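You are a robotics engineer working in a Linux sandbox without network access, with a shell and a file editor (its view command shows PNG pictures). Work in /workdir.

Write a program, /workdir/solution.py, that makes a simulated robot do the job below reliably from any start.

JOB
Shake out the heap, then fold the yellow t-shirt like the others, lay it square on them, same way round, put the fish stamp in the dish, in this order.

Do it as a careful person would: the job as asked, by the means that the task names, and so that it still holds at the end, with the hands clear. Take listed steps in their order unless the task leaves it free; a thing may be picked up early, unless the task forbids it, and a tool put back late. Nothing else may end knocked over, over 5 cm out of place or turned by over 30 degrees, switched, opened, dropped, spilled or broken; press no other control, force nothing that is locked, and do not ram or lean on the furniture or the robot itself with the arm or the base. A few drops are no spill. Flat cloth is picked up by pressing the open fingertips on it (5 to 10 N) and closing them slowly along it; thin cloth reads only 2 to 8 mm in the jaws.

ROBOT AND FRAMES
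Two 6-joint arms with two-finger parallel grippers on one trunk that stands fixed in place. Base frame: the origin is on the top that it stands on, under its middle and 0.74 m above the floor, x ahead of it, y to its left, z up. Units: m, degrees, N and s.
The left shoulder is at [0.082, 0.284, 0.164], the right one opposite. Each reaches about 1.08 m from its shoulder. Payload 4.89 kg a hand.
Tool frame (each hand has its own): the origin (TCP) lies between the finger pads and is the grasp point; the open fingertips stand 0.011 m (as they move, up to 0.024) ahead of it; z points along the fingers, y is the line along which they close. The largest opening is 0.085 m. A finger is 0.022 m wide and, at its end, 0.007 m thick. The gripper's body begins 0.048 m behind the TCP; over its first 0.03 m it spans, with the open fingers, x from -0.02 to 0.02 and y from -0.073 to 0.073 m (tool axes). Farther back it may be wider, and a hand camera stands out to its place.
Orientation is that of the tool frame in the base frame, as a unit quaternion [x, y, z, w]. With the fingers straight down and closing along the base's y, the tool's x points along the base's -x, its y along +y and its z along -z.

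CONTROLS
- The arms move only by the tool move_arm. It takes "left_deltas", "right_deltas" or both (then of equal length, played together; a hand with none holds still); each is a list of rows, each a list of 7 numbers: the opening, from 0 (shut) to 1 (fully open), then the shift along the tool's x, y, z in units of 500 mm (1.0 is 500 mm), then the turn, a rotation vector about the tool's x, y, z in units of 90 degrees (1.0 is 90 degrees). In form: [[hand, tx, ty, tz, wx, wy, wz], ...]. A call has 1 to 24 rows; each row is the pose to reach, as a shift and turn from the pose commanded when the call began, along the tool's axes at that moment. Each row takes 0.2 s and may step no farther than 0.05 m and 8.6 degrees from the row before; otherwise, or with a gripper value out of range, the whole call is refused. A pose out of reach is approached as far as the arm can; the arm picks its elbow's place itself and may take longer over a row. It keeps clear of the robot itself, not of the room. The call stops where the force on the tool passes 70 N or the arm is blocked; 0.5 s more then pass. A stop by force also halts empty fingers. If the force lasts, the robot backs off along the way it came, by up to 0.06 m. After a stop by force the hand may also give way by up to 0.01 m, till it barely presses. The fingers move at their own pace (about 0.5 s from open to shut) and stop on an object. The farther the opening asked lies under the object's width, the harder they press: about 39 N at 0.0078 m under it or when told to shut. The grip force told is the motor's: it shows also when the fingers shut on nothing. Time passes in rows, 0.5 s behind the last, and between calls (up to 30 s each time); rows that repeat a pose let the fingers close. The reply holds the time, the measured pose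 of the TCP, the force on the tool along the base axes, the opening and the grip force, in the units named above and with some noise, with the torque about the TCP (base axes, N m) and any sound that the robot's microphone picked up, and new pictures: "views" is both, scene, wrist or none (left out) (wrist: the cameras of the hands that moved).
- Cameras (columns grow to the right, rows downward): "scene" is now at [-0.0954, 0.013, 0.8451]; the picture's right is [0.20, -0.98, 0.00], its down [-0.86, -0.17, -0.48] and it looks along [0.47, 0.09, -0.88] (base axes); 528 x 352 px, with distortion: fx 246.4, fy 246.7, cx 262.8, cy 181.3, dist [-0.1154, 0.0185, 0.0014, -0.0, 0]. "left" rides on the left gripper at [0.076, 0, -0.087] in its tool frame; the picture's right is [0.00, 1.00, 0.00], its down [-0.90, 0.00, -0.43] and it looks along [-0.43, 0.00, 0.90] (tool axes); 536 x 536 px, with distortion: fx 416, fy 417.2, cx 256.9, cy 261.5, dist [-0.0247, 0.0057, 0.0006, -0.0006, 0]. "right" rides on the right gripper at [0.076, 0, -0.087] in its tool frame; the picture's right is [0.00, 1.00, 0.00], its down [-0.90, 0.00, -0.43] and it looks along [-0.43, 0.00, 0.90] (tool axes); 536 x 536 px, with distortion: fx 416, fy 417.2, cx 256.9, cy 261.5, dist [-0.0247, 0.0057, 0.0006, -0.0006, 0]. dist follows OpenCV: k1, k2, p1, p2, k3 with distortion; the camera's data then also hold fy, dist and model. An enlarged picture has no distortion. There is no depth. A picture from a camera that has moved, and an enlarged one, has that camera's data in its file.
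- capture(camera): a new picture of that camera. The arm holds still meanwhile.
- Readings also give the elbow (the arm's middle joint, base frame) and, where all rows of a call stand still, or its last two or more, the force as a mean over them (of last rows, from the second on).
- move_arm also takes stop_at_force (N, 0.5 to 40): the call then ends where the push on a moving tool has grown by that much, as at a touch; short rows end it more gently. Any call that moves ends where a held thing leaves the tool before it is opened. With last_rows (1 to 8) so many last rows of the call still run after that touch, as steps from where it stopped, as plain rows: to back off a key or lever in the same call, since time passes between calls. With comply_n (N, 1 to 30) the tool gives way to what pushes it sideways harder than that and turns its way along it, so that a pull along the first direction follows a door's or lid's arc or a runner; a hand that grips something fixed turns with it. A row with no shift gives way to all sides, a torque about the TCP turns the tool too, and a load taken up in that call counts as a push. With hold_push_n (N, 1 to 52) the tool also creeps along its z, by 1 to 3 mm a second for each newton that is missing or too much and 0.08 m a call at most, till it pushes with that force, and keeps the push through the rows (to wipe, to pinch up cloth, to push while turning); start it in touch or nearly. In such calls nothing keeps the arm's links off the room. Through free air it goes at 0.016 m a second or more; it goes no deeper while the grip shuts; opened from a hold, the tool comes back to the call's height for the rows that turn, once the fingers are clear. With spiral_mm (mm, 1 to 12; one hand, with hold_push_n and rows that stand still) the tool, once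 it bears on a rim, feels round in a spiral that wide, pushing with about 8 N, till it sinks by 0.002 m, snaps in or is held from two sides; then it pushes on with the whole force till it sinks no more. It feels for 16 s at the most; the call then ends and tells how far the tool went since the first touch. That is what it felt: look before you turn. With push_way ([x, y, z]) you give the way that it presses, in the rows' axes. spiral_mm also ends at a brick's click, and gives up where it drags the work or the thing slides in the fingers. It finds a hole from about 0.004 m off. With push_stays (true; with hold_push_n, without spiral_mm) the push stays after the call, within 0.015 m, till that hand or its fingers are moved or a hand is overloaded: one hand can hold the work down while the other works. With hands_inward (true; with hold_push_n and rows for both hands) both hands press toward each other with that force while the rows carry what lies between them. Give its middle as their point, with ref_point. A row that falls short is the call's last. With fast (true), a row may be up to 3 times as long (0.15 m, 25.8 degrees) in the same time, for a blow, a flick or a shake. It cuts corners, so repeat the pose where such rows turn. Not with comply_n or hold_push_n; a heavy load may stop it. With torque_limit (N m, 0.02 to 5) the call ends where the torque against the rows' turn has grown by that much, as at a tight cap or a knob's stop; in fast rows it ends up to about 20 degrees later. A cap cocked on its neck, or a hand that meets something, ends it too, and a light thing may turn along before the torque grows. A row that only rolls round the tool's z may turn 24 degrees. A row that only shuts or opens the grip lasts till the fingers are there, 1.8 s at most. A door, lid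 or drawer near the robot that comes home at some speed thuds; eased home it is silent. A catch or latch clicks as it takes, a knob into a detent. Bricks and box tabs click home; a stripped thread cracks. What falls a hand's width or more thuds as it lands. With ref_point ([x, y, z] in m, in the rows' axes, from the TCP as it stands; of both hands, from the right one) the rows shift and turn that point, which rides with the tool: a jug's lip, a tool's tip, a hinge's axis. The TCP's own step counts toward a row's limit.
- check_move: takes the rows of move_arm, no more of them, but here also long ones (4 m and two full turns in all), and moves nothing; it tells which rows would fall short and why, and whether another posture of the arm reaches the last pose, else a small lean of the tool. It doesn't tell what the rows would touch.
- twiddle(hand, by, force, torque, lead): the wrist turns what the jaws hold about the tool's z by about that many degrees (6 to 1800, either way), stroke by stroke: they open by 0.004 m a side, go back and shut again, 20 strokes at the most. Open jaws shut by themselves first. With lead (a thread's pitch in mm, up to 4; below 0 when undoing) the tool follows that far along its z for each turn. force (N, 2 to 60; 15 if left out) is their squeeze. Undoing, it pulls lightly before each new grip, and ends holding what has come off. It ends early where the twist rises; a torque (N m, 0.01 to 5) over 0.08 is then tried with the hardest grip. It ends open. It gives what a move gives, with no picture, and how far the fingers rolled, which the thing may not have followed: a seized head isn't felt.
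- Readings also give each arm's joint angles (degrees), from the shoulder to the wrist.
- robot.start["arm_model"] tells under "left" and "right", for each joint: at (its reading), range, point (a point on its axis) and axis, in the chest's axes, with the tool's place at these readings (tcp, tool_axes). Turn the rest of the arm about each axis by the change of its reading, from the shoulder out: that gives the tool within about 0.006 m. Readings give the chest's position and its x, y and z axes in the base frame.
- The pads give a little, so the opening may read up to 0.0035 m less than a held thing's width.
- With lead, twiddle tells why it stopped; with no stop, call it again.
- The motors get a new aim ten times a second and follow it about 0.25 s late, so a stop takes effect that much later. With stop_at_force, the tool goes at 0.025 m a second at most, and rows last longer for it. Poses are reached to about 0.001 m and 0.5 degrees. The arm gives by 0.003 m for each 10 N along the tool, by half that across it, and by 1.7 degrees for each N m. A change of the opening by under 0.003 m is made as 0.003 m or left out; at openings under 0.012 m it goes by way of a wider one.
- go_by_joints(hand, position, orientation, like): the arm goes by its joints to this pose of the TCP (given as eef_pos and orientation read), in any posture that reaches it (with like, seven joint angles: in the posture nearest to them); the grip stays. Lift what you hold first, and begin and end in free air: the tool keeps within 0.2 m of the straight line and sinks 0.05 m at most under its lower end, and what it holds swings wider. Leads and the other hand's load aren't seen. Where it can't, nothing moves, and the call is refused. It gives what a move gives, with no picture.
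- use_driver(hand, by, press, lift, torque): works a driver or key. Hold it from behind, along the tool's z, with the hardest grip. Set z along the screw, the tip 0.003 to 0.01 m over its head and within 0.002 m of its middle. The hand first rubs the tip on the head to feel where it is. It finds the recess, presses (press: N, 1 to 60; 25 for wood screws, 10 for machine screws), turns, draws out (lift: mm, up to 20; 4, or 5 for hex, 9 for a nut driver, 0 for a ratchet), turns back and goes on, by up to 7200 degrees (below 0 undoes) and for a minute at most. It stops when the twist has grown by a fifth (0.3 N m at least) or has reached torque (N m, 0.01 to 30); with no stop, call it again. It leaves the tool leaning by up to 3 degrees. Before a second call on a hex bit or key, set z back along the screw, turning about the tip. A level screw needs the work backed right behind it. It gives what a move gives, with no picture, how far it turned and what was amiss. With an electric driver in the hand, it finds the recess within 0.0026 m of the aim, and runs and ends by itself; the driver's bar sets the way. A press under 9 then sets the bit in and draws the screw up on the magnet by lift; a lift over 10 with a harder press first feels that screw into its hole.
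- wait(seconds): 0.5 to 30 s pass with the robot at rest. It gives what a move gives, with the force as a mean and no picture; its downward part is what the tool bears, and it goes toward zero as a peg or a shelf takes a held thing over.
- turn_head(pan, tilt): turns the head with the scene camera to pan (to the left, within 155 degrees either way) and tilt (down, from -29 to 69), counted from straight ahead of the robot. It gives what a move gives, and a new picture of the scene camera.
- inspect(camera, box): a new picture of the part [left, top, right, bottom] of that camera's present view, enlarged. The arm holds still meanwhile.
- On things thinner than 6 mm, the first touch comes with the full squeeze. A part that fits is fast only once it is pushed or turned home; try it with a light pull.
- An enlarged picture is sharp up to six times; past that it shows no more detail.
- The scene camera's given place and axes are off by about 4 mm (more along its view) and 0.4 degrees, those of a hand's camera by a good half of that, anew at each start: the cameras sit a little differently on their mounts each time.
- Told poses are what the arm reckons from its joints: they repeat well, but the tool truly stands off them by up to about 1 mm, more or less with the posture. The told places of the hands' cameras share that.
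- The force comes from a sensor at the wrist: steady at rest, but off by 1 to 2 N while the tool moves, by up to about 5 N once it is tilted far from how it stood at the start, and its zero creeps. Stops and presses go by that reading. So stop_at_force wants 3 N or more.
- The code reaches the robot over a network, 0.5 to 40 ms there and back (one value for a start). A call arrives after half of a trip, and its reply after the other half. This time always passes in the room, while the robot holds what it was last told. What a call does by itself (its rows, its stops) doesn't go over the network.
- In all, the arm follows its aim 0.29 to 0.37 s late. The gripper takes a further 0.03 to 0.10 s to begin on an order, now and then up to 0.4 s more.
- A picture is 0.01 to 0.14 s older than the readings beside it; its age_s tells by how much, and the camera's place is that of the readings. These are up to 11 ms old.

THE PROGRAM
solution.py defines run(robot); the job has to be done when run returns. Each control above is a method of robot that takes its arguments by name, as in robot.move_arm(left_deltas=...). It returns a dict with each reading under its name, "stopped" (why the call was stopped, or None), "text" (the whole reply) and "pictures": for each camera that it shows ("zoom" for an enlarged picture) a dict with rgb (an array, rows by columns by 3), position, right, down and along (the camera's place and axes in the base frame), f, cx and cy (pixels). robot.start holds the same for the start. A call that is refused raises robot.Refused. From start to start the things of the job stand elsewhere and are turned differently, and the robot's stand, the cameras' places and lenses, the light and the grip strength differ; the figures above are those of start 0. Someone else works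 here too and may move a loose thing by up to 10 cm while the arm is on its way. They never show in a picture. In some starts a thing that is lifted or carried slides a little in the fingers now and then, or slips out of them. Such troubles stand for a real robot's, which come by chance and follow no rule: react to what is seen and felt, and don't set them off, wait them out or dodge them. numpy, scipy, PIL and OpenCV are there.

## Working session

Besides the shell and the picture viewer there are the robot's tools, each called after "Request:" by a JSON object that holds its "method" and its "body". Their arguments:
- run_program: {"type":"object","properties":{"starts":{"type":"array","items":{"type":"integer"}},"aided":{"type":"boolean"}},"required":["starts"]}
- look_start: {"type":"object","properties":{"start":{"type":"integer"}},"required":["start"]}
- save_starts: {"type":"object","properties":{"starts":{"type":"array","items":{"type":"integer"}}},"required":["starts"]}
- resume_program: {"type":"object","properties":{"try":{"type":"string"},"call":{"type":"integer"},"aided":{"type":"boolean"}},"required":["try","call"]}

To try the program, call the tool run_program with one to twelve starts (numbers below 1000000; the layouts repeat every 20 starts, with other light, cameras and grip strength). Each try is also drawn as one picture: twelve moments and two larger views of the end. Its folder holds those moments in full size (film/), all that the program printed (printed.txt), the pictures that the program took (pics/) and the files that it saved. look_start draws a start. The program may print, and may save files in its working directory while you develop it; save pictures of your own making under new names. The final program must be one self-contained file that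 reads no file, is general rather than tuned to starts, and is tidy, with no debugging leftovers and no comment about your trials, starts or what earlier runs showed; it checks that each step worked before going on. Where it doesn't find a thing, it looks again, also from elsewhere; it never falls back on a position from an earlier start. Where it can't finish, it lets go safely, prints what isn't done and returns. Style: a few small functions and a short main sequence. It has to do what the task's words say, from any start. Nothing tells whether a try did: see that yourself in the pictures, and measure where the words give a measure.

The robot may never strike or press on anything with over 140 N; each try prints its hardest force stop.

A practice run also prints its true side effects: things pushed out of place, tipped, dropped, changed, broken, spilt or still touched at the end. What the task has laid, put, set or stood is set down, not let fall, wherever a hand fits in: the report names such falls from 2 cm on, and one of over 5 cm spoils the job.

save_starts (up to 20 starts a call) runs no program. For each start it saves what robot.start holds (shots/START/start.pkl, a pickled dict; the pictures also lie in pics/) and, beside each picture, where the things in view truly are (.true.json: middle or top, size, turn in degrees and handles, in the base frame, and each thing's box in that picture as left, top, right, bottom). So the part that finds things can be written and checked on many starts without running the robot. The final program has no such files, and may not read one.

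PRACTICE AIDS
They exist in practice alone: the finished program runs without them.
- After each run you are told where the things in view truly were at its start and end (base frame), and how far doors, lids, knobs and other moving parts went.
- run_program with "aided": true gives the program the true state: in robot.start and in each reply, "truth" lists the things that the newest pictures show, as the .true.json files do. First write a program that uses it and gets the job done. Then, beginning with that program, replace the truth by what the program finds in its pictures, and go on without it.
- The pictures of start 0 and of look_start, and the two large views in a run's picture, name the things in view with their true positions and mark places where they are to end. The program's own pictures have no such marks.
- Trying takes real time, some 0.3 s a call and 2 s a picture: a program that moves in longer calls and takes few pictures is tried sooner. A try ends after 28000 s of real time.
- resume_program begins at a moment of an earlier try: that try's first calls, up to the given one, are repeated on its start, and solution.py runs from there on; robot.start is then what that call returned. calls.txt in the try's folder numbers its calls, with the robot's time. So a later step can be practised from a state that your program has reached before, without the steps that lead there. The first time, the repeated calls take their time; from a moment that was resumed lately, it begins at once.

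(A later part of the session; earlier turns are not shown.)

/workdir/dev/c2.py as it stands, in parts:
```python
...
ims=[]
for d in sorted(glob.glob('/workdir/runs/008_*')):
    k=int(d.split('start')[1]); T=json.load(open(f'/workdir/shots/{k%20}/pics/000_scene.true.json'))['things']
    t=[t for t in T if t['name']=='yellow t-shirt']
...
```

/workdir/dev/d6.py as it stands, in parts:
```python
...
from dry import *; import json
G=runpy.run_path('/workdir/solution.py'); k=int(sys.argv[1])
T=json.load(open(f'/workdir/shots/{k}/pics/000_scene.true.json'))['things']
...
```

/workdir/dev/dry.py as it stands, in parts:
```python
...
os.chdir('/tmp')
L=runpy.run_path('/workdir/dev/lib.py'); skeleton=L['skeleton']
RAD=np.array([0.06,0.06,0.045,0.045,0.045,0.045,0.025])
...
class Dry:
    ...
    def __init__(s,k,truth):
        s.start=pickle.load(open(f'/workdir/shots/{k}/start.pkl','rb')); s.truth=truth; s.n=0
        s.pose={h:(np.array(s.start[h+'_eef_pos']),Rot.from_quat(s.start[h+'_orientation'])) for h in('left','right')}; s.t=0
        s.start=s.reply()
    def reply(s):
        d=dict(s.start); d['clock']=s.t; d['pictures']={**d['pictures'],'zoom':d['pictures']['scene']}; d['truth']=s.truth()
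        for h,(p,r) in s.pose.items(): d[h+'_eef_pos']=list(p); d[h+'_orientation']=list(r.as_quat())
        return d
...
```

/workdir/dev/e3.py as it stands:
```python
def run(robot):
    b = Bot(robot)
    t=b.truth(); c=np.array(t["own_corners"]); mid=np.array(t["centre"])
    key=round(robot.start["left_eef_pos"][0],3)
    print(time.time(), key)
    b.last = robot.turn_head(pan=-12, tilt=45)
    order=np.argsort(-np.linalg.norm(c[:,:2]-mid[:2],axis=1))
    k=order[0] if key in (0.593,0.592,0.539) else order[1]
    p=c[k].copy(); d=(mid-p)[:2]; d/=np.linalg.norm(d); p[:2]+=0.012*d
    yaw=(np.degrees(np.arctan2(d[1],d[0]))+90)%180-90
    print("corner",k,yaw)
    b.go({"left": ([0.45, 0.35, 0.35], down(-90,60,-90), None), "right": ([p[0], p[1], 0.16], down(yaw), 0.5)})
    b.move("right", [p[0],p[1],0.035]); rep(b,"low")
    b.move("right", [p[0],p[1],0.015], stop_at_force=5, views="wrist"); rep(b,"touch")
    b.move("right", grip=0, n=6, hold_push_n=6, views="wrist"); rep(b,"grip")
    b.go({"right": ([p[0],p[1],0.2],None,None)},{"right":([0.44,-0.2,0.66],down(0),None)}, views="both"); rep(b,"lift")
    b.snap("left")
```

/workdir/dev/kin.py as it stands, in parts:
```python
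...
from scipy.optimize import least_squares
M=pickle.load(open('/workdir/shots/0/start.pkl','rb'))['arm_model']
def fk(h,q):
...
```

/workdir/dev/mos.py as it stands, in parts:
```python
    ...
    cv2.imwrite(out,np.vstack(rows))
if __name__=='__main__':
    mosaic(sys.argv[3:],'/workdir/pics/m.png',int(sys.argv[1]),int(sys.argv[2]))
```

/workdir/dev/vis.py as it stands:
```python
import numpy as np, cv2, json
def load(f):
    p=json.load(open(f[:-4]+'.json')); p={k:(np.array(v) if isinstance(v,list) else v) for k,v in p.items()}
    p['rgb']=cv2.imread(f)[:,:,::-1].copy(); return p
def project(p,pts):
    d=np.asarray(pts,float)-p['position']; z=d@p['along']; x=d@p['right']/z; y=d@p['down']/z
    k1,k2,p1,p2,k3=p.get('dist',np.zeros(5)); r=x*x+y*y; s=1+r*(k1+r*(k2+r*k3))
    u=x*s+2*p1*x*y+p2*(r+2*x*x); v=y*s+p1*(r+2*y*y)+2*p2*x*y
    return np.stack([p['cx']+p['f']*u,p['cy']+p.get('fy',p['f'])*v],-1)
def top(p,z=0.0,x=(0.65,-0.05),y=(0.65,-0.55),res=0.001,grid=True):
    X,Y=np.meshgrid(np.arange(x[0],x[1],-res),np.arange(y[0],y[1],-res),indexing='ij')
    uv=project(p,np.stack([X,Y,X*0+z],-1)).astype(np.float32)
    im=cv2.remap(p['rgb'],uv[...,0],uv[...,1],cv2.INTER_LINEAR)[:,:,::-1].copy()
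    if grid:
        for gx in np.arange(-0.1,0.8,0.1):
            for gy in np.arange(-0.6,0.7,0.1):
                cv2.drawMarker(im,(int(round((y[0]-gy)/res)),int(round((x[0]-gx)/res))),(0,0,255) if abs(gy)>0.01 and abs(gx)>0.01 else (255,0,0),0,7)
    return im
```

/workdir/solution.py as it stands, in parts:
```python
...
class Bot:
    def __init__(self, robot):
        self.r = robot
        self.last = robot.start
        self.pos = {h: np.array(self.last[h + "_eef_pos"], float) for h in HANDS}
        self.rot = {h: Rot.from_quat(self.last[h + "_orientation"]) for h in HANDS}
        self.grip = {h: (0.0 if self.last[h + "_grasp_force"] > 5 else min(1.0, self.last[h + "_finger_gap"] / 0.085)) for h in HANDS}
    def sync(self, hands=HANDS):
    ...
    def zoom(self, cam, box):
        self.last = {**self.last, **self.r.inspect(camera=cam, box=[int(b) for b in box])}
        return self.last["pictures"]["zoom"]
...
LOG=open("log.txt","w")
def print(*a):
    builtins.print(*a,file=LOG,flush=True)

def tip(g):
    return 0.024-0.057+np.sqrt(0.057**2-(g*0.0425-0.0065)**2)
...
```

```bash
cd /workdir && cat > dev/sol.py <<'E'
"""Shake out the yellow t-shirt, fold it onto its pile and put the fish stamp in the dish."""
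import cv2
import numpy as np
from scipy import ndimage
from scipy.spatial.transform import Rotation as Rot

HANDS = ("left", "right")
FINGER = 0.024      # shut fingertips ahead of the TCP
WRIST = 0.266       # wrist behind the fingertips
CELL = 0.002        # cell size of the maps
GRID = np.stack(np.meshgrid(np.arange(0.05, 0.72, CELL), np.arange(-0.5, 0.66, CELL), indexing="ij"), -1)
HEM_IN, WIPE, HALF_TOP, HALF_HEM, CROSS_IN, LEANS, RUN = 0.003, 0.035, 0.085, 0.065, 0.008, (12, 35), 0.22


class Failed(Exception):
    """A step did not work."""


# Geometry

def unit(v):
    return np.asarray(v, float) / np.linalg.norm(v)


def heading(v):
    return np.degrees(np.arctan2(v[1], v[0]))


def axes(v):
    """Rows: the direction of v and the direction to its left."""
    x, y = unit(v)
    return np.array([[x, y], [-y, x]])


def span(points, along):
    """Right and left edge of a shape, cut across at the given first coordinate."""
    cut = points[abs(points[:, 0] - along) < 0.004, 1]
    return np.array([cut.min(), cut.max()]) if len(cut) else np.zeros(2)


def attitude(turn=0, trail=0, lean=0, spin=0):
    """Fingers down, spun about themselves, tipped to the left by lean and ahead by trail, then turned."""
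    return Rot.from_euler("ZYX", [turn, -trail, lean], degrees=True) * Rot.from_euler("ZY", [spin, 180], degrees=True)


def pair(middle, z, width, turn=0, trail=0, leans=(0, 0), grip=None):
    """Both hands side by side, leaning toward each other, their jaws closing across the line between them."""
    half = Rot.from_euler("z", turn, degrees=True).apply([0, width / 2, 0])
    return {hand: ([*middle, z] + side * half, attitude(turn, trail, -side * lean, -90 * side), grip)
            for hand, side, lean in zip(HANDS, (1, -1), leans)}


def pair_at(left, right, z=0, **options):
    return pair((left + right) / 2, z, np.linalg.norm(left - right), heading(left - right) - 90, **options)


# Motion

class Arms:
    """Moves the hands through waypoints {hand: (fingertip, rotation, opening)}; None keeps a value."""

    def __init__(self, robot):
        self.robot, self.state = robot, robot.start
        self.base = {h: np.array(robot.start["arm_model"][h]["point"][0]) for h in HANDS}
        self.pose = {h: (*self.measured(h), 1.0) for h in HANDS}

    def measured(self, hand):
        rot = Rot.from_quat(self.state[hand + "_orientation"])
        return self.state[hand + "_eef_pos"] + rot.apply([0, 0, FINGER]), rot

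    def gap(self, hand):
        return self.state[hand + "_finger_gap"]

    def track(self, hand, start, goal, count):
        """TCP poses along a leg. Near its own base the wrist leans out, to keep the elbow off the wall."""
        t = np.linspace(0, 1, count + 1)[:, None]
        tips = (1 - t) * start[0] + t * goal[0]
        rots = start[1] * Rot.from_rotvec(t * (start[1].inv() * goal[1]).as_rotvec())
        wrists = tips - rots.apply([0, 0, WRIST]) - self.base[hand]
        radius = np.hypot(wrists[:, :1], wrists[:, 1:2])
        lack = np.maximum(np.interp(wrists[:, 2:], [0.27, 0.41, 0.5], [0.26, 0.35, 0.38]) - radius, 0)
        rots = Rot.from_rotvec(np.cross([0, 0, 1], wrists) / radius * lack / WRIST) * rots
        return tips - rots.apply([0, 0, FINGER]), rots, (1 - t) * start[2] + t * goal[2]

    def go(self, *ways, step=0.045, **options):
        hands = [h for h in HANDS if any(h in way for way in ways)]
        legs = {h: [] for h in hands}
        for way in ways:
            goal = {h: [new if new is not None else old for new, old in zip(way.get(h, [None] * 3), self.pose[h])]
                    for h in hands}
            count = 1
            for h in hands:
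                places, rots, _ = self.track(h, self.pose[h], goal[h], 30)
                pace = np.maximum(np.linalg.norm(np.diff(places, axis=0), axis=1) / step,
                                  np.degrees((rots[:-1].inv() * rots[1:]).magnitude()) / 8)
                count = max(count, int(np.ceil(30 * pace.max())))
            for h in hands:
                first = 1 if legs[h] else 0
                legs[h].append([part[first:] for part in self.track(h, self.pose[h], goal[h], count)])
                self.pose[h] = goal[h]
        self.play({h: [join(parts) for join, parts in zip((np.vstack, Rot.concatenate, np.vstack), zip(*legs[h]))]
                   for h in hands}, options)

    def play(self, tracks, options):
        """Send the tracks as rows; fail where an arm is stopped or falls short."""
        length = len(next(iter(tracks.values()))[0]) - 1
        for first in range(0, length, 24):
            last = min(first + 24, length)
            rows = {}
            for hand, (places, rots, grips) in tracks.items():
                back, part = rots[first].inv(), slice(first + 1, last + 1)
                rows[hand + "_deltas"] = np.hstack([grips[part].clip(0, 1), back.apply(places[part] - places[first]) / 0.5,
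                                                    (back * rots[part]).as_rotvec(degrees=True) / 90]).tolist()
            self.state = self.robot.move_arm(**rows, **options)
            short = any(np.linalg.norm(tracks[h][0][last] - self.state[h + "_eef_pos"]) > 0.012 for h in tracks)
            if short or self.state["stopped"]:
                self.pose.update({h: (*self.measured(h), tracks[h][2][first, 0]) for h in tracks})
                if "stop_at_force" in options:
                    return
                raise Failed(self.state["stopped"] or "a pose was out of reach")

    def shifted(self, shift=(0, 0, 0), back=0.0, grip=None):
        """Waypoint with both hands shifted, and drawn back along their fingers."""
        return {h: (tip + np.array(shift) - rot.apply([0, 0, back]), None, grip) for h, (tip, rot, _) in self.pose.items()}


def check_hold(arms):
    if min(arms.gap(h) for h in HANDS) < 0.0008:
        raise Failed("a hand does not hold the shirt")


def pinch(arms, spots, opening=0.45):
    """Press the open fingertips on the cloth and close them along the table."""
    def way(z, grip):
        return {h: (tip + [0, 0, z + 0.009 * abs(rot.apply([1, 0, 0])[2])], rot, grip) for h, (tip, rot, _) in spots.items()}
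    arms.go(way(0.1, opening), way(0.02, opening), way(0.008, opening), *[way(-0.0012, opening)] * 2, *[way(0, 0)] * 3)
    check_hold(arms)


def let_go(arms):
    arms.go(arms.shifted(grip=0.3), arms.shifted(back=0.02), arms.shifted((0, 0, 0.06), back=0.04))


# Vision

def pixels(picture, points):
    ray = points - picture["position"]
    x, y = (ray @ picture[axis] / (ray @ picture["along"]) for axis in ("right", "down"))
    k1, k2 = picture["dist"][:2]
    r = x * x + y * y
    bend = 1 + k1 * r + k2 * r * r
    return np.float32(picture["cx"] + picture["f"] * x * bend), np.float32(picture["cy"] + picture["fy"] * y * bend)


def warmth(rgb):
    """How yellow each pixel is: the table reads 0, the board -0.2, wood 0.25 and the shirts over 0.55."""
    smooth = cv2.GaussianBlur(np.float32(rgb), (0, 0), 0.8) + 4
    value = np.log(smooth[..., 1] / smooth[..., 2])
    grey = value[(value > 0.02) & (value < 0.22)]
    return value - (np.median(grey) if len(grey) else 0.1)


def patches(mask):
    """The patches of a map, holes filled, as arrays of points, the largest first."""
    labels, count = ndimage.label(ndimage.binary_fill_holes(ndimage.binary_opening(mask)))
    return sorted((GRID[labels == k + 1] for k in range(count)), key=len, reverse=True)


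def survey(arms, hand, z=0.0):
    """Raise both hands clear and map the warmth at height z: by the right camera the table, by the left the board."""
    way = {"left": ([0.36, 0.38, 0.40], attitude(trail=-18), 1), "right": ([0.42, -0.1, 0.47], attitude(trail=-17), 1)}
    arms.go(way, way)
    picture = arms.robot.capture(camera=hand)["pictures"][hand]
    u, v = pixels(picture, np.insert(GRID, 2, z, axis=2))
    return cv2.remap(warmth(picture["rgb"]), u, v, cv2.INTER_LINEAR)


def find_cloth(arms, hand, z=0.0):
    """Points of the largest yellow thing in view, and of the print on it."""
    yellow = survey(arms, hand, z) > 0.42
    found = patches(yellow)
    if not found or len(found[0]) * CELL ** 2 < 0.01:
        raise Failed("no yellow cloth is in view")
    cells = tuple(np.rint((found[0] - GRID[0, 0]) / CELL).astype(int).T)
    return found[0], found[0][~yellow[cells]]


def hull(points, tolerance=0.002):
    return np.float64(cv2.approxPolyDP(cv2.convexHull(np.float32(points)), tolerance, True)[:, 0])


def find_hem(cloth):
    """Middle, width and inward axes of the hem: a straight edge between two square corners."""
    corners, best = hull(cloth, 0.012), (0.02, None)
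    for a, b in zip(corners, np.roll(corners, 1, axis=0)):
        if np.linalg.norm(b - a) < 0.15:
            continue
        frame = axes([b[1] - a[1], a[0] - b[0]])
        local = (cloth - a) @ frame.T
        sides = np.array([span(local, depth) for depth in (0.025, 0.05, 0.08, 0.11)])
        across = np.linspace(sides[0, 0] + 0.015, sides[0, 1] - 0.015, 12)
        depth = np.array([span(local[:, ::-1], v)[0] for v in across])
        line = np.polyval(np.polyfit(across, depth, 1), across)
        widths = sides[:, 1] - sides[:, 0]
        flaw = max(np.ptp(depth - line), np.ptp(widths) / 2, np.ptp(sides.mean(1)) / 2)
        if 0.27 < widths[0] < 0.35 and flaw < best[0]:
            best = flaw, a + np.c_[line, across][[0, -1]] @ frame
    return best[1]


def print_faces_robot(arms, middle):
    """Whether the head camera sees the print on the shirt that hangs over the given place."""
    scene = arms.robot.turn_head(pan=0, tilt=55)["pictures"]["scene"]
    u, v = pixels(scene, np.array([[middle[0], middle[1] + y, z] for y in (-0.22, 0.22) for z in (-0.05, 0.45)]))
    box = [int(u.min()), max(int(v.min()), 0), int(u.max()), int(v.max())]
    yellow = warmth(arms.robot.inspect(camera="scene", box=box)["pictures"]["zoom"]["rgb"]) > 0.42
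    shirt = ndimage.binary_fill_holes(ndimage.binary_opening(yellow, iterations=2))
    return (shirt & ~yellow).sum() > 0.008 * shirt.sum()


# The shirt

def shake(arms):
    up, down = arms.shifted((0, 0, 0.07)), arms.shifted()
    arms.go(*[up, up, down, down] * 2, step=0.14, fast=True)
    check_hold(arms)


def spread(arms, cloth, edge):
    """Take the cloth by its two farthest tips, stretch and shake it, and draw it in over the table's edge."""
    tips = hull(cloth)
    apart = np.linalg.norm(tips[:, None] - tips, axis=2)
    left, right = sorted(tips[list(np.unravel_index(apart.argmax(), apart.shape))], key=lambda tip: -tip[1])
    inward = 0.02 * unit(right - left)
    pinch(arms, pair_at(left + inward, right - inward))
    y = -0.08
    arms.go(arms.shifted((0, 0, 0.15)), pair((edge - 0.06, y), 0.36, apart.max() - 0.05))
    arms.go(pair((edge - 0.06, y), 0.36, 0.56), stop_at_force=3)
    width = np.linalg.norm(arms.pose["left"][0] - arms.pose["right"][0]) - 0.02
    arms.go(pair((edge - 0.02, y), 0.36, width))
    shake(arms)
    arms.go(pair((edge + 0.07, y), 0.31, width), pair((edge + 0.05, y), 0.125, width),
            pair((edge - 0.08, y), 0.037, width, trail=-20), pair((edge - 0.32, y), 0.02, width, trail=-30))
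    let_go(arms)


def lay_flat(arms, hem, edge, border):
    """Hang the shirt from its hem, shake it and lay it print up along the table, the hem toward the board."""
    left, right = sorted(hem, key=lambda corner: -corner[1])
    inward = HEM_IN * axes(hem[0] - hem[1])[1]
    pinch(arms, pair_at(left + inward, right + inward))
    width, x = np.linalg.norm(left - right) - 0.003, edge - 0.175
    arms.go(pair((x + 0.03, -0.07), 0.23, width), pair((x + 0.02, -0.07), 0.44, width))
    shake(arms)
    way = 1 if print_faces_robot(arms, (x + 0.02, -0.07)) else -1
    end = border - 0.055

    def along(behind, z, trail):
        return pair((x, end - behind), z, width, 90 * way, -way * trail)
    arms.go(pair((x + 0.05, -0.08), 0.44, width, 45 * way, -25 * way), along(0.32, 0.445, 50), along(0.46, 0.43, 60),
            along(0.40, 0.37, 60), along(0.22, 0.18, 45), along(0.065, 0.038, 20), along(0.03, 0.02, 14), along(0, 0.006, 8))
    check_hold(arms)
    if WIPE:
        arms.go(arms.shifted(grip=0.3), arms.shifted((0, WIPE, 0.005)), step=0.015)
    let_go(arms)


def shirt_frame(cloth, axis):
    """The middle of the collar's top, and axes that lead from there down the shirt and across it."""
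    for _ in range(3):
        frame = axes(axis)
        local = cloth @ frame.T
        top, bottom = local[:, 0].min(), local[:, 0].max() - 0.05
        collar = np.array([top, span(local, top + 0.014).mean()]) @ frame
        axis = np.array([bottom, span(local, bottom).mean()]) @ frame - collar
    return collar, frame


def tuck(arms, cloth, collar, frame, side):
    """Lift the shirt along a fold line, so that its side and sleeve fall under, and set the fold down again."""
    across = ((cloth - collar) @ frame.T)[:, ::-1]
    hem = collar + [span(across, side * HALF_HEM)[1] - 0.016, side * HALF_HEM] @ frame
    shoulder = collar + [span(across, side * HALF_TOP)[0] + 0.012, side * HALF_TOP] @ frame

    def inward(far, z):
        return pair_at(hem - far * side * frame[1], shoulder - far * side * frame[1], z)
    pinch(arms, inward(0, 0), 0.4)
    arms.go(inward(0.06, 0.09), inward(0.15, 0.135), inward(0.15, 0.135))
    arms.go(inward(0.045, 0.03), inward(0, 0.006), step=0.02)
    check_hold(arms)
    let_go(arms)


def find_pile(arms):
    """The middle of the top shirt's folded end, and axes that lead from its collar to that end."""
    cloth, fish = find_cloth(arms, "left", 0.04)
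    box = cv2.boxPoints(cv2.minAreaRect(np.float32(cloth)))
    axis = max(box[1] - box[0], box[2] - box[1], key=np.linalg.norm)
    frame = axes(axis * np.sign((fish.mean(0) - box.mean(0)) @ axis))
    local = cloth @ frame.T
    end = local[:, 0].max()
    return np.array([end, span(local, end - 0.1).mean()]) @ frame, frame


def stack(arms, cloth, collar, frame, end, goal):
    """Lift the strip by its middle, so that it hangs folded in half, and lay it on the pile, collar first."""
    sides = span((cloth - collar) @ frame.T, 0.232) + [CROSS_IN, -CROSS_IN]
    right, left = (collar + [0.232, v] @ frame for v in sides)
    pinch(arms, pair_at(left, right, leans=(22, 33)), 0.55)
    width, turn = sides[1] - sides[0], heading(goal[0])

    def before(far, z, trail):
        return pair(end - far * goal[0], z, width, turn, trail, LEANS)
    arms.go(arms.shifted((0, 0, 0.3)), pair((0.45, 0.15), 0.32, width, -20, -20, (22, 33)), before(0.15, 0.31, -45), before(RUN, 0.29, -55))
    check_hold(arms)
    arms.go(before(RUN, 0.26, -55), before(0.13, 0.16, -45), before(0.06, 0.09, -40), before(0.02, 0.062, -40), step=0.025)
    check_hold(arms)
    let_go(arms)


def find_room(arms):
    """The table's far edge (x) and the board's near border (y)."""
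    board = patches(survey(arms, "left", 0.009) < -0.1)
    if not board:
        raise Failed("the board is not in view")
    floor = (survey(arms, "right") > 0.14)[:, 100:300].mean(1) > 0.9
    return GRID[floor.argmax(), 0, 0], board[0][:, 1].min()


def fold_shirt(arms):
    edge, border = find_room(arms)
    cloth, fish = find_cloth(arms, "right")
    spread(arms, cloth, edge)
    cloth, fish = find_cloth(arms, "right")
    lay_flat(arms, find_hem(cloth), edge, border)
    cloth, fish = find_cloth(arms, "right")
    collar, frame = shirt_frame(cloth, (0, 1))
    for side in (-1, 1):
        tuck(arms, cloth, collar, frame, side)
    finish(arms)


def finish(arms):
    cloth, fish = find_cloth(arms, "right", 0.005)
    collar, frame = shirt_frame(cloth, (0, 1))
    stack(arms, cloth, collar, frame, *find_pile(arms))
    find_pile(arms)


def run(robot):
    arms = Arms(robot)
    fold_shirt(arms)
E
cat > dev/dbg.py <<'E'

# ---- development only
import time, builtins, traceback
T0=time.time(); LOG=open("log.txt","w"); CUR={}
def log(*a): builtins.print(*a,file=LOG,flush=True)
KEYS=np.array([[0.5925, 0.368, 0.356], [0.5849, 0.3002, 0.3402], [0.539, 0.1542, 0.3299], [0.5659, 0.2053, 0.2687], [0.63, 0.4463, 0.2833], [0.5842, 0.4032, 0.3228], [0.5423, 0.1434, 0.3475], [0.6403, 0.1749, 0.2736], [0.6218, 0.3712, 0.2891], [0.529, 0.1879, 0.2899], [0.5383, 0.2965, 0.2851], [0.4969, 0.2593, 0.3627], [0.6328, 0.3057, 0.3308], [0.6107, 0.3185, 0.3215], [0.4802, 0.2905, 0.3116], [0.5863, 0.3525, 0.3269], [0.5221, 0.2037, 0.372], [0.5274, 0.1904, 0.3638], [0.6138, 0.2161, 0.3083], [0.6173, 0.3657, 0.3213]])
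class Spy:
    def __init__(s,r):
        s.r=r; s.start=dict(r.start); s.Refused=r.Refused; s.n=0
        s.start.setdefault("arm_model",{h:{"point":[[0.06,y,0]]} for h,y in zip(HANDS,(0.42,-0.42))})
    def __getattr__(s,k):
        def f(**kw):
            o=getattr(s.r,k)(**kw); s.n+=1
            names=[x.name for x in traceback.extract_stack() if x.name in globals() and x.name not in("run","fold_shirt","main")]
            t=[t for t in o.get("truth",[]) if t["name"]=="yellow t-shirt"]
            odd=[l for l in o["text"].split("\n") if l and not l.startswith(("left_","right_","chest","head","clock")) and "joints allow" not in l] if k=="move_arm" else []
            log(s.n,"/".join(names),k if k!="move_arm" else "",f"t{o.get('clock')} r{time.time()-T0:.0f}",
                *[f"|{o[h+'_eef_pos']} F{o[h+'_force']} g{o[h+'_finger_gap']*1e3:.1f}/{o[h+'_grasp_force']:.0f}" for h in HANDS if h+"_eef_pos" in o],
                *([f"TRUE {t[0]['own_corners']} {t[0]['neck']} {t[0]['lies_open']} {t[0]['top_z']}"] if t else []),*(["!!",o.get("stopped"),odd] if odd or o.get("stopped") else []))
            return o
        return f
main=run
def run(robot):
    d=np.linalg.norm(KEYS-robot.start.get("left_eef_pos",[0,0,0]),axis=1); v=int(d.argmin()) if d.min()<0.004 else -1
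    P=vary(v); globals().update(P); log("VAR",v,{k:x for k,x in P.items() if not callable(x)})
    try: main(Spy(robot))
    except Exception: log("!! EXC",traceback.format_exc()[-700:])
E
cat > dev/var.py <<'E'
def vary(v):
    h1=[0,1,4,5,8,10,11]; P={}
    P["HALF_HEM"]=[0.08,0.062,0.045][v%3]
    if v in h1: P["HEM_IN"],P["WIPE"]=[(0.004,0.035),(-0.003,0),(-0.003,0.035),(-0.008,0),(0.008,0.035),(0.001,0),(0.001,0.035)][h1.index(v)]
    else: P["HEM_IN"],P["WIPE"]=[(0.004,0.035),(-0.003,0.035)][v%2]
    return P
E
cat > dev/mk.sh <<'E'
cd /workdir; cat dev/sol.py dev/dbg.py dev/var.py > solution.py
E
cat > dev/d7.py <<'E'
"""dry run with pictures of an earlier try"""
import sys; sys.path.insert(0,'/workdir/dev')
from dry import *; import json,glob,traceback
from vis import load
G=runpy.run_path('/workdir/solution.py'); k=int(sys.argv[1]); src=sys.argv[2]
Z=sorted(glob.glob(f'/workdir/runs/007_start{src}/pics/*zoom.png'))
def fix(f):
    p=load(f); p.setdefault('dist',np.zeros(5)); p.setdefault('fy',p['f']); return p
R=[f'/workdir/runs/008_start{k}/pics/001_right.png']*2+[Z[0],Z[2],Z[4]]
class D(Dry):
    def capture(s,camera):
        d=s.reply(); d['pictures']={camera:fix(R.pop(0) if camera=='right' else f'/workdir/runs/008_start{k}/pics/001_left.png')}; return d
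    def inspect(s,**kw):
        d=s.reply(); d['pictures']={'zoom':fix(Z[1])}; return d
    def move_arm(s,**kw):
        for h in ('left','right'):
            if h+'_deltas' in kw:
                r=np.vstack([np.zeros(7),kw[h+'_deltas']]); m=3 if kw.get('fast') else 1; q=Rot.from_rotvec(r[:,4:]*90,degrees=True)
                assert np.linalg.norm(np.diff(r[:,1:4],axis=0),axis=1).max()*0.5<=0.05*m and np.degrees((q[:-1].inv()*q[1:]).magnitude()).max()<=8.6*m
                if 'stop_at_force' in kw: kw[h+'_deltas']=[list(r[-1]*0.67)]
        return Dry.move_arm(s,**kw)
G['run'](D(k%20,lambda:[]))
print([l for l in open('/tmp/log.txt').read().split('!!') if 'EXC' in l])
E
sh dev/mk.sh; python3 dev/d7.py 22 2;  python3 dev/d7.py 28 0 | grep @
```

```text
1 f 365 t2 
2 f 365 t3 
3 f 365 t5 
4 f 365 t10 
5 f 365 t12 
6 f 365 t13 
7 f 365 t14 
8 f 365 t17 
9 f 365 t21 
10 f 365 t22 
11 f 365 t26 
12 f 365 t30 
13 f 365 t33 
14 f 365 t36 
15 f 365 t41 reach 0.035@7 arms 0.020@17
16 f 365 t44 
17 f 365 t45 
18 f 365 t47 wall 0.018@3
19 f 365 t52 wall 0.020@0
20 f 365 t57 
21 f 365 t59 
22 f 365 t62 
23 f 365 t64 
24 f 365 t67 
25 f 365 t69 
26 f 365 t72 
27 f 365 t73 
28 f 365 t77 wall 0.048@2
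29 f 365 t78 
30 f 365 t83 wall 0.032@10
31 f 365 t86 table 0.039@2
32 f 365 t91 arms 0.042@6
33 f 365 t93 sing 0.489@7
34 f 365 t97 sing 0.489@0 arms 0.048@1
35 f 365 t98 
36 f 365 t102 
[]
15 f 365 t41 wall 0.030@6
17 f 365 t45 mast 0.047@3
18 f 365 t47 mast 0.047@0
21 f 365 t59 wall 0.047@5
22 f 365 t62 wall 0.049@0
24 f 365 t67 wall 0.037@4
27 f 365 t73 wall 0.037@3
28 f 365 t77 wall 0.040@0
30 f 365 t83 wall 0.031@12 mast 0.050@22
31 f 365 t86 mast 0.050@0 table 0.039@2
32 f 365 t91 wall 0.048@11 mast 0.050@2
33 f 365 t93 sing 0.474@5
34 f 365 t96 sing 0.474@0
```

```bash
cd /workdir && cat > dev/c4.py <<'E'
import sys; sys.path.insert(0,'/workdir/dev')
import sol,glob,json; from sol import *; from vis import load
np.set_printoptions(precision=3,suppress=True)
def fix(f):
    p=load(f); p.setdefault('dist',np.zeros(5)); p.setdefault('fy',p['f']); return p
def sv(f,hand,z=0.0):
    p=fix(f); u,v=pixels(p,np.insert(GRID,2,z,axis=2)); return cv2.remap(warmth(p['rgb']),u,v,cv2.INTER_LINEAR)
sol.survey=sv
if __name__=='__main__':
  for d in sorted(glob.glob('/workdir/runs/007_*')):
    Z=sorted(glob.glob(d+'/pics/*zoom.png')); c,f=find_cloth(Z[0],'r'); h=find_hem(c)
    y=warmth(fix(Z[1])['rgb'])>0.42; s=ndimage.binary_fill_holes(ndimage.binary_opening(y,iterations=2))
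    c2,f2=find_cloth(Z[2],'r'); col,fr=shirt_frame(c2,(0,1)); c3,_=find_cloth(Z[4],'r'); col3,fr3=shirt_frame(c3,(0,1))
    print(d[-2:],None if h is None else h.ravel(),round((s&~y).sum()/s.sum(),4),len(c2)*4e-6//1e-3,len(f2),col,round(heading(fr[0])),col3,round(heading(fr3[0])))
  for d in sorted(glob.glob('/workdir/runs/008_*')):
    k=int(d.split('start')[1]); T=json.load(open(f'/workdir/shots/{k%20}/pics/000_scene.true.json'))['things']; t=[t for t in T if t['name'].startswith('folded') and t['centre'][2]>0.03]
    e,fr=find_pile(d+'/pics/001_left.png')
    fl=(sv(d+'/pics/001_right.png','r')>0.14)[:,100:300].mean(1)>0.9
    print(k,e,round(heading(fr[0]),1),t and ((e-t[0]['centre'][:2])@fr.T,t[0]['yaw']-90),GRID[fl.argmax(),0,0].round(3),patches(sv(d+'/pics/001_left.png','l',0.009)<-0.1)[0][:,1].min().round(3))
E
python3 dev/c4.py
```

```text
t0 [ 0.488  0.106  0.496 -0.184] 0.0 136.0 960 [ 0.383 -0.295] 88 [ 0.378 -0.294] 88
t1 [ 0.502  0.088  0.504 -0.205] 0.0 132.0 994 [ 0.403 -0.306] 90 [ 0.459 -0.299] 96
t2 [ 0.518  0.062  0.532 -0.23 ] 0.0245 140.0 995 [ 0.412 -0.31 ] 91 [ 0.416 -0.311] 91
t3 [ 0.51   0.062  0.525 -0.23 ] 0.0257 138.0 976 [ 0.392 -0.299] 88 [ 0.394 -0.299] 89
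t4 [ 0.492  0.109  0.504 -0.186] 0.0002 137.0 990 [ 0.382 -0.306] 88 [ 0.384 -0.303] 87
t6 [ 0.505  0.059  0.526 -0.229] 0.0263 138.0 969 [ 0.388 -0.315] 89 [ 0.396 -0.309] 89
t7 [ 0.511  0.055  0.535 -0.235] 0.0255 137.0 989 [ 0.397 -0.305] 89 [ 0.45  -0.286] 96
t9 [ 0.516  0.068  0.528 -0.222] 0.0248 136.0 959 [ 0.398 -0.295] 89 [ 0.395 -0.296] 88
12 [0.475 0.439] 11.0 (array([ 0.112, -0.003]), 11.0) 0.568 0.144
13 [0.481 0.411] -2.6 (array([ 0.109, -0.005]), -2.0) 0.568 0.16
14 [0.452 0.399] -4.8 (array([ 0.114, -0.004]), -5.0) 0.572 0.144
15 [0.468 0.455] 7.5 (array([ 0.111, -0.   ]), 7.0) 0.57 0.176
16 [0.479 0.431] -3.1 (array([ 0.11 , -0.005]), -3.0) 0.568 0.176
17 [0.479 0.42 ] -9.7 (array([ 0.111, -0.004]), -10.0) 0.57 0.168
18 [0.461 0.4  ] -13.3 (array([ 0.111, -0.004]), -13.0) 0.57 0.15
19 [0.451 0.433] 9.5 (array([0.112, 0.   ]), 9.0) 0.57 0.144
22 [0.448 0.443] 7.1 [] 0.576 0.164
23 [0.471 0.394] -16.6 (array([ 0.112, -0.004]), -17.0) 0.57 0.142
27 [0.459 0.435] 6.3 [] 0.572 0.162
28 [0.514 0.431] 0.0 (array([ 0.108, -0.001]), 0.0) 0.572 0.178
```

Request:
{"method": "run_program", "body": {"starts": [0,1,2,3,4,5,6,7,8,9,10,11], "aided": true}}

```text
start 0: the program ran to its end; ended at 56 s after 25 calls; force stops 0; side effects: none; picture: runs/009_start0/film.png
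truly, at the start (base frame, m): yellow t-shirt middle [0.433, -0.096, 0.032], its own corners (two of the hem, then the upper outer ends) [[0.354, -0.1, 0.001], [0.426, -0.091, 0.001], [0.482, -0.194, 0.001], [0.378, -0.019, 0.001]], the middle of its top edge [0.517, -0.118, 0.005], 21% lying open; fish stamp middle [0.276, 0.21, 0.023], turned 90.0 degrees; dish top [0.416, 0.21, 0.013], turned 90.0 degrees; folded yellow t-shirt middle [0.371, 0.415, 0.04], turned 91.0 degrees; folded yellow t-shirt middle [0.361, 0.411, 0.019], turned 89.0 degrees; dish middle [0.416, 0.21, 0.017], turned 90.0 degrees; shirt board middle [0.366, 0.345, 0.005], turned 90.0 degrees
truly, at the end (base frame, m): yellow t-shirt middle [0.405, -0.107, 0.003], its own corners (two of the hem, then the upper outer ends) [[0.553, 0.127, 0.005], [0.24, 0.104, 0.004], [0.177, -0.22, 0.005], [0.589, -0.175, -0.019]], the middle of its top edge [0.412, -0.302, 0.002], 94% lying open; fish stamp middle [0.276, 0.21, 0.023], turned 90.0 degrees; dish top [0.416, 0.21, 0.013], turned 90.0 degrees; dish middle [0.416, 0.21, 0.017], turned 90.0 degrees; shirt board middle [0.366, 0.345, 0.005], turned 90.0 degrees; folded yellow t-shirt middle [0.371, 0.415, 0.04], turned 91.0 degrees; folded yellow t-shirt middle [0.361, 0.411, 0.019], turned 89.0 degrees

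start 1: the program ran to its end; ended at 52 s after 24 calls; force stops 0; side effects: none; picture: runs/009_start1/film.png
truly, at the start (base frame, m): yellow t-shirt middle [0.433, -0.096, 0.032], its own corners (two of the hem, then the upper outer ends) [[0.354, -0.1, 0.001], [0.426, -0.091, 0.001], [0.482, -0.194, 0.001], [0.378, -0.019, 0.001]], the middle of its top edge [0.517, -0.118, 0.005], 21% lying open; fish stamp middle [0.272, 0.213, 0.023], turned 94.0 degrees; dish top [0.412, 0.222, 0.013], turned 94.0 degrees; dish middle [0.412, 0.222, 0.017], turned 94.0 degrees; folded yellow t-shirt middle [0.353, 0.423, 0.04], turned 95.0 degrees; shirt board middle [0.353, 0.354, 0.005], turned 94.0 degrees; folded yellow t-shirt middle [0.341, 0.416, 0.019], turned 93.0 degrees
truly, at the end (base frame, m): yellow t-shirt middle [0.4, -0.109, 0.001], its own corners (two of the hem, then the upper outer ends) [[0.553, 0.12, 0.006], [0.236, 0.113, 0.006], [0.253, -0.232, 0.024], [0.584, -0.211, -0.055]], the middle of its top edge [0.394, -0.303, 0.002], 93% lying open; fish stamp middle [0.272, 0.213, 0.023], turned 94.0 degrees; dish top [0.412, 0.222, 0.013], turned 94.0 degrees; dish middle [0.412, 0.222, 0.017], turned 94.0 degrees; shirt board middle [0.353, 0.354, 0.005], turned 94.0 degrees; folded yellow t-shirt middle [0.353, 0.423, 0.04], turned 95.0 degrees; folded yellow t-shirt middle [0.341, 0.416, 0.019], turned 93.0 degrees

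start 2: the program ran to its end; ended at 111 s after 46 calls; force stops 0; side effects: none; picture: runs/009_start2/film.png
truly, at the start (base frame, m): yellow t-shirt middle [0.427, -0.114, 0.032], its own corners (two of the hem, then the upper outer ends) [[0.506, -0.11, 0.001], [0.434, -0.119, 0.001], [0.378, -0.016, 0.001], [0.482, -0.191, 0.001]], the middle of its top edge [0.343, -0.092, 0.005], 20% lying open; fish stamp middle [0.265, 0.221, 0.023], turned 96.0 degrees; dish top [0.404, 0.235, 0.013], turned 96.0 degrees; dish middle [0.404, 0.235, 0.017], turned 96.0 degrees; shirt board middle [0.341, 0.364, 0.005], turned 96.0 degrees
truly, at the end (base frame, m): yellow t-shirt middle [0.323, 0.432, 0.067], its own corners (two of the hem, then the upper outer ends) [[0.263, 0.393, 0.07], [0.257, 0.486, 0.056], [0.26, 0.506, 0.063], [0.274, 0.345, 0.053]], the middle of its top edge [0.216, 0.409, 0.034], 31% lying open; fish stamp middle [0.265, 0.221, 0.023], turned 96.0 degrees; dish top [0.404, 0.235, 0.013], turned 96.0 degrees; folded yellow t-shirt middle [0.339, 0.434, 0.04], turned 97.0 degrees; folded yellow t-shirt middle [0.327, 0.425, 0.019], turned 94.0 degrees; shirt board middle [0.341, 0.364, 0.005], turned 96.0 degrees; dish middle [0.404, 0.235, 0.017], turned 96.0 degrees

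start 3: the program ran to its end; ended at 47 s after 21 calls; force stops 0; side effects: st tee is still touched; picture: runs/009_start3/film.png
truly, at the start (base frame, m): yellow t-shirt middle [0.427, -0.114, 0.032], its own corners (two of the hem, then the upper outer ends) [[0.506, -0.11, 0.001], [0.434, -0.119, 0.001], [0.378, -0.016, 0.001], [0.482, -0.191, 0.001]], the middle of its top edge [0.343, -0.092, 0.005], 20% lying open; fish stamp middle [0.211, 0.265, 0.023], turned 72.0 degrees; dish top [0.344, 0.221, 0.013], turned 72.0 degrees; dish middle [0.344, 0.221, 0.017], turned 72.0 degrees; folded yellow t-shirt middle [0.365, 0.43, 0.04], turned 73.0 degrees; shirt board middle [0.339, 0.365, 0.005], turned 72.0 degrees; folded yellow t-shirt middle [0.356, 0.428, 0.019], turned 70.0 degrees
truly, at the end (base frame, m): yellow t-shirt middle [0.38, -0.281, 0.216], its own corners (two of the hem, then the upper outer ends) [[0.547, -0.301, 0.436], [0.24, -0.265, 0.448], [0.199, -0.238, 0.105], [0.556, -0.24, 0.11]], the middle of its top edge [0.366, -0.267, 0.017], 13% lying open; fish stamp middle [0.211, 0.265, 0.023], turned 72.0 degrees; dish top [0.344, 0.221, 0.013], turned 72.0 degrees

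start 4: the program ran to its end; ended at 55 s after 25 calls; force stops 0; side effects: none; picture: runs/009_start4/film.png
truly, at the start (base frame, m): yellow t-shirt middle [0.433, -0.096, 0.032], its own corners (two of the hem, then the upper outer ends) [[0.354, -0.1, 0.001], [0.426, -0.091, 0.001], [0.482, -0.194, 0.001], [0.378, -0.019, 0.001]], the middle of its top edge [0.517, -0.118, 0.005], 21% lying open; fish stamp middle [0.25, 0.221, 0.023], turned 88.0 degrees; dish top [0.39, 0.215, 0.013], turned 88.0 degrees; folded yellow t-shirt middle [0.353, 0.422, 0.04], turned 89.0 degrees; folded yellow t-shirt middle [0.343, 0.42, 0.019], turned 86.0 degrees; shirt board middle [0.345, 0.352, 0.005], turned 88.0 degrees; dish middle [0.39, 0.215, 0.017], turned 88.0 degrees
truly, at the end (base frame, m): yellow t-shirt middle [0.403, -0.111, 0.004], its own corners (two of the hem, then the upper outer ends) [[0.554, 0.113, 0.009], [0.242, 0.11, 0.004], [0.262, -0.245, 0.02], [0.577, -0.195, -0.032]], the middle of its top edge [0.402, -0.302, 0.003], 91% lying open; fish stamp middle [0.25, 0.221, 0.023], turned 88.0 degrees; dish top [0.39, 0.215, 0.013], turned 88.0 degrees; dish middle [0.39, 0.215, 0.017], turned 88.0 degrees; shirt board middle [0.345, 0.352, 0.005], turned 88.0 degrees; folded yellow t-shirt middle [0.353, 0.422, 0.04], turned 89.0 degrees; folded yellow t-shirt middle [0.343, 0.42, 0.019], turned 86.0 degrees

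start 5: the program ran to its end; ended at 55 s after 24 calls; force stops 0; side effects: none; picture: runs/009_start5/film.png
truly, at the start (base frame, m): yellow t-shirt middle [0.433, -0.096, 0.032], its own corners (two of the hem, then the upper outer ends) [[0.354, -0.1, 0.001], [0.426, -0.091, 0.001], [0.482, -0.194, 0.001], [0.378, -0.019, 0.001]], the middle of its top edge [0.517, -0.118, 0.005], 21% lying open; fish stamp middle [0.272, 0.241, 0.023], turned 86.0 degrees; dish top [0.412, 0.231, 0.013], turned 86.0 degrees; folded yellow t-shirt middle [0.381, 0.438, 0.04], turned 87.0 degrees; folded yellow t-shirt middle [0.371, 0.438, 0.019], turned 85.0 degrees; shirt board middle [0.371, 0.369, 0.005], turned 86.0 degrees; dish middle [0.412, 0.231, 0.017], turned 86.0 degrees
truly, at the end (base frame, m): yellow t-shirt middle [0.392, -0.101, 0.003], its own corners (two of the hem, then the upper outer ends) [[0.542, 0.124, 0.007], [0.227, 0.118, 0.004], [0.253, -0.235, 0.02], [0.585, -0.203, -0.045]], the middle of its top edge [0.388, -0.293, 0.003], 92% lying open; fish stamp middle [0.272, 0.241, 0.023], turned 86.0 degrees; dish top [0.412, 0.231, 0.013], turned 86.0 degrees; dish middle [0.412, 0.231, 0.017], turned 86.0 degrees; shirt board middle [0.371, 0.369, 0.005], turned 86.0 degrees; folded yellow t-shirt middle [0.381, 0.438, 0.04], turned 87.0 degrees; folded yellow t-shirt middle [0.371, 0.438, 0.019], turned 85.0 degrees

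start 6: the program ran to its end; ended at 47 s after 21 calls; force stops 0; side effects: st tee is still touched; picture: runs/009_start6/film.png
truly, at the start (base frame, m): yellow t-shirt middle [0.427, -0.114, 0.032], its own corners (two of the hem, then the upper outer ends) [[0.506, -0.11, 0.001], [0.434, -0.119, 0.001], [0.378, -0.016, 0.001], [0.482, -0.191, 0.001]], the middle of its top edge [0.343, -0.092, 0.005], 20% lying open; fish stamp middle [0.261, 0.236, 0.023], turned 83.0 degrees; dish top [0.4, 0.219, 0.013], turned 83.0 degrees; dish middle [0.4, 0.219, 0.017], turned 83.0 degrees; shirt board middle [0.367, 0.359, 0.005], turned 83.0 degrees; folded yellow t-shirt middle [0.381, 0.427, 0.04], turned 84.0 degrees
truly, at the end (base frame, m): yellow t-shirt middle [0.39, -0.33, 0.229], its own corners (two of the hem, then the upper outer ends) [[0.551, -0.311, 0.436], [0.239, -0.286, 0.439], [0.227, -0.276, 0.111], [0.561, -0.355, 0.113]], the middle of its top edge [0.38, -0.346, 0.03], 22% lying open; fish stamp middle [0.261, 0.236, 0.023], turned 83.0 degrees; dish top [0.4, 0.219, 0.013], turned 83.0 degrees

start 7: the program ran to its end; ended at 109 s after 46 calls; force stops 0; side effects: none; picture: runs/009_start7/film.png
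truly, at the start (base frame, m): yellow t-shirt middle [0.427, -0.114, 0.032], its own corners (two of the hem, then the upper outer ends) [[0.506, -0.11, 0.001], [0.434, -0.119, 0.001], [0.378, -0.016, 0.001], [0.482, -0.191, 0.001]], the middle of its top edge [0.343, -0.092, 0.005], 20% lying open; fish stamp middle [0.266, 0.211, 0.023], turned 95.0 degrees; dish top [0.405, 0.223, 0.013], turned 95.0 degrees; dish middle [0.405, 0.223, 0.017], turned 95.0 degrees; shirt board middle [0.344, 0.354, 0.005], turned 95.0 degrees
truly, at the end (base frame, m): yellow t-shirt middle [0.33, 0.413, 0.067], its own corners (two of the hem, then the upper outer ends) [[0.277, 0.349, 0.056], [0.266, 0.509, 0.053], [0.274, 0.439, 0.057], [0.281, 0.358, 0.073]], the middle of its top edge [0.224, 0.414, 0.04], 31% lying open; fish stamp middle [0.266, 0.211, 0.023], turned 95.0 degrees; dish top [0.405, 0.223, 0.013], turned 95.0 degrees; folded yellow t-shirt middle [0.343, 0.423, 0.04], turned 96.0 degrees; folded yellow t-shirt middle [0.331, 0.415, 0.019], turned 94.0 degrees; shirt board middle [0.344, 0.354, 0.005], turned 95.0 degrees; dish middle [0.405, 0.223, 0.017], turned 95.0 degrees

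start 8: the program ran to its end; ended at 56 s after 25 calls; force stops 0; side effects: none; picture: runs/009_start8/film.png
truly, at the start (base frame, m): yellow t-shirt middle [0.433, -0.096, 0.032], its own corners (two of the hem, then the upper outer ends) [[0.354, -0.1, 0.001], [0.426, -0.091, 0.001], [0.482, -0.194, 0.001], [0.378, -0.019, 0.001]], the middle of its top edge [0.517, -0.118, 0.005], 21% lying open; fish stamp middle [0.308, 0.229, 0.023], turned 89.0 degrees; dish top [0.448, 0.227, 0.013], turned 89.0 degrees; folded yellow t-shirt middle [0.406, 0.432, 0.04], turned 90.0 degrees; folded yellow t-shirt middle [0.396, 0.429, 0.019], turned 88.0 degrees; dish middle [0.448, 0.227, 0.017], turned 89.0 degrees; shirt board middle [0.4, 0.363, 0.005], turned 89.0 degrees
truly, at the end (base frame, m): yellow t-shirt middle [0.398, -0.079, 0.003], its own corners (two of the hem, then the upper outer ends) [[0.55, 0.146, 0.007], [0.242, 0.14, 0.007], [0.166, -0.187, 0.006], [0.587, -0.154, -0.026]], the middle of its top edge [0.399, -0.274, 0.002], 94% lying open; fish stamp middle [0.308, 0.229, 0.023], turned 89.0 degrees; dish top [0.448, 0.227, 0.013], turned 89.0 degrees; dish middle [0.448, 0.227, 0.017], turned 89.0 degrees; shirt board middle [0.4, 0.363, 0.005], turned 89.0 degrees; folded yellow t-shirt middle [0.406, 0.432, 0.04], turned 90.0 degrees; folded yellow t-shirt middle [0.396, 0.429, 0.019], turned 88.0 degrees

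start 9: the program ran to its end; ended at 112 s after 46 calls; force stops 0; side effects: none; picture: runs/009_start9/film.png
truly, at the start (base frame, m): yellow t-shirt middle [0.427, -0.114, 0.032], its own corners (two of the hem, then the upper outer ends) [[0.506, -0.11, 0.001], [0.434, -0.119, 0.001], [0.378, -0.016, 0.001], [0.482, -0.191, 0.001]], the middle of its top edge [0.343, -0.092, 0.005], 20% lying open; fish stamp middle [0.265, 0.252, 0.023], turned 82.0 degrees; dish top [0.404, 0.232, 0.013], turned 82.0 degrees; dish middle [0.404, 0.232, 0.017], turned 82.0 degrees; shirt board middle [0.373, 0.373, 0.005], turned 82.0 degrees; folded yellow t-shirt middle [0.388, 0.441, 0.04], turned 83.0 degrees; folded yellow t-shirt middle [0.378, 0.445, 0.019], turned 81.0 degrees
truly, at the end (base frame, m): yellow t-shirt middle [0.379, 0.432, 0.065], its own corners (two of the hem, then the upper outer ends) [[0.265, 0.369, 0.028], [0.374, 0.554, 0.05], [0.34, 0.507, 0.059], [0.273, 0.395, 0.051]], the middle of its top edge [0.266, 0.423, 0.047], 31% lying open; fish stamp middle [0.265, 0.252, 0.023], turned 82.0 degrees; dish top [0.404, 0.232, 0.013], turned 82.0 degrees; folded yellow t-shirt middle [0.389, 0.439, 0.04], turned 84.0 degrees; folded yellow t-shirt middle [0.378, 0.444, 0.019], turned 81.0 degrees; shirt board middle [0.373, 0.373, 0.005], turned 82.0 degrees; dish middle [0.404, 0.232, 0.017], turned 82.0 degrees

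start 10: the program ran to its end; ended at 53 s after 24 calls; force stops 0; side effects: none; picture: runs/009_start10/film.png
truly, at the start (base frame, m): yellow t-shirt middle [0.433, -0.096, 0.032], its own corners (two of the hem, then the upper outer ends) [[0.354, -0.1, 0.001], [0.426, -0.091, 0.001], [0.482, -0.194, 0.001], [0.378, -0.019, 0.001]], the middle of its top edge [0.517, -0.118, 0.005], 21% lying open; fish stamp middle [0.267, 0.206, 0.023], turned 91.0 degrees; dish top [0.407, 0.209, 0.013], turned 91.0 degrees; dish middle [0.407, 0.209, 0.017], turned 91.0 degrees; folded yellow t-shirt middle [0.358, 0.413, 0.04], turned 93.0 degrees; shirt board middle [0.354, 0.343, 0.005], turned 91.0 degrees; folded yellow t-shirt middle [0.347, 0.408, 0.019], turned 90.0 degrees
truly, at the end (base frame, m): yellow t-shirt middle [0.402, -0.116, 0.001], its own corners (two of the hem, then the upper outer ends) [[0.554, 0.111, 0.007], [0.24, 0.105, 0.006], [0.268, -0.241, 0.018], [0.583, -0.214, -0.054]], the middle of its top edge [0.399, -0.309, 0.004], 92% lying open; fish stamp middle [0.267, 0.206, 0.023], turned 91.0 degrees; dish top [0.407, 0.209, 0.013], turned 91.0 degrees; dish middle [0.407, 0.209, 0.017], turned 91.0 degrees; shirt board middle [0.354, 0.343, 0.005], turned 91.0 degrees; folded yellow t-shirt middle [0.358, 0.413, 0.04], turned 93.0 degrees; folded yellow t-shirt middle [0.347, 0.408, 0.019], turned 90.0 degrees

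start 11: the program ran to its end; ended at 56 s after 25 calls; force stops 0; side effects: none; picture: runs/009_start11/film.png
truly, at the start (base frame, m): yellow t-shirt middle [0.433, -0.096, 0.032], its own corners (two of the hem, then the upper outer ends) [[0.354, -0.1, 0.001], [0.426, -0.091, 0.001], [0.482, -0.194, 0.001], [0.378, -0.019, 0.001]], the middle of its top edge [0.517, -0.118, 0.005], 21% lying open; fish stamp middle [0.265, 0.202, 0.023], turned 93.0 degrees; dish top [0.405, 0.209, 0.013], turned 93.0 degrees; dish middle [0.405, 0.209, 0.017], turned 93.0 degrees; folded yellow t-shirt middle [0.35, 0.411, 0.04], turned 94.0 degrees; shirt board middle [0.348, 0.342, 0.005], turned 93.0 degrees; folded yellow t-shirt middle [0.338, 0.405, 0.019], turned 92.0 degrees
truly, at the end (base frame, m): yellow t-shirt middle [0.388, -0.121, 0.004], its own corners (two of the hem, then the upper outer ends) [[0.55, 0.102, 0.009], [0.238, 0.101, 0.007], [0.155, -0.226, 0.005], [0.524, -0.218, 0.007]], the middle of its top edge [0.39, -0.313, 0.002], 93% lying open; fish stamp middle [0.265, 0.202, 0.023], turned 93.0 degrees; dish top [0.405, 0.209, 0.013], turned 93.0 degrees; dish middle [0.405, 0.209, 0.017], turned 93.0 degrees; shirt board middle [0.348, 0.342, 0.005], turned 93.0 degrees; folded yellow t-shirt middle [0.35, 0.411, 0.04], turned 94.0 degrees; folded yellow t-shirt middle [0.338, 0.405, 0.019], turned 92.0 degrees
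```

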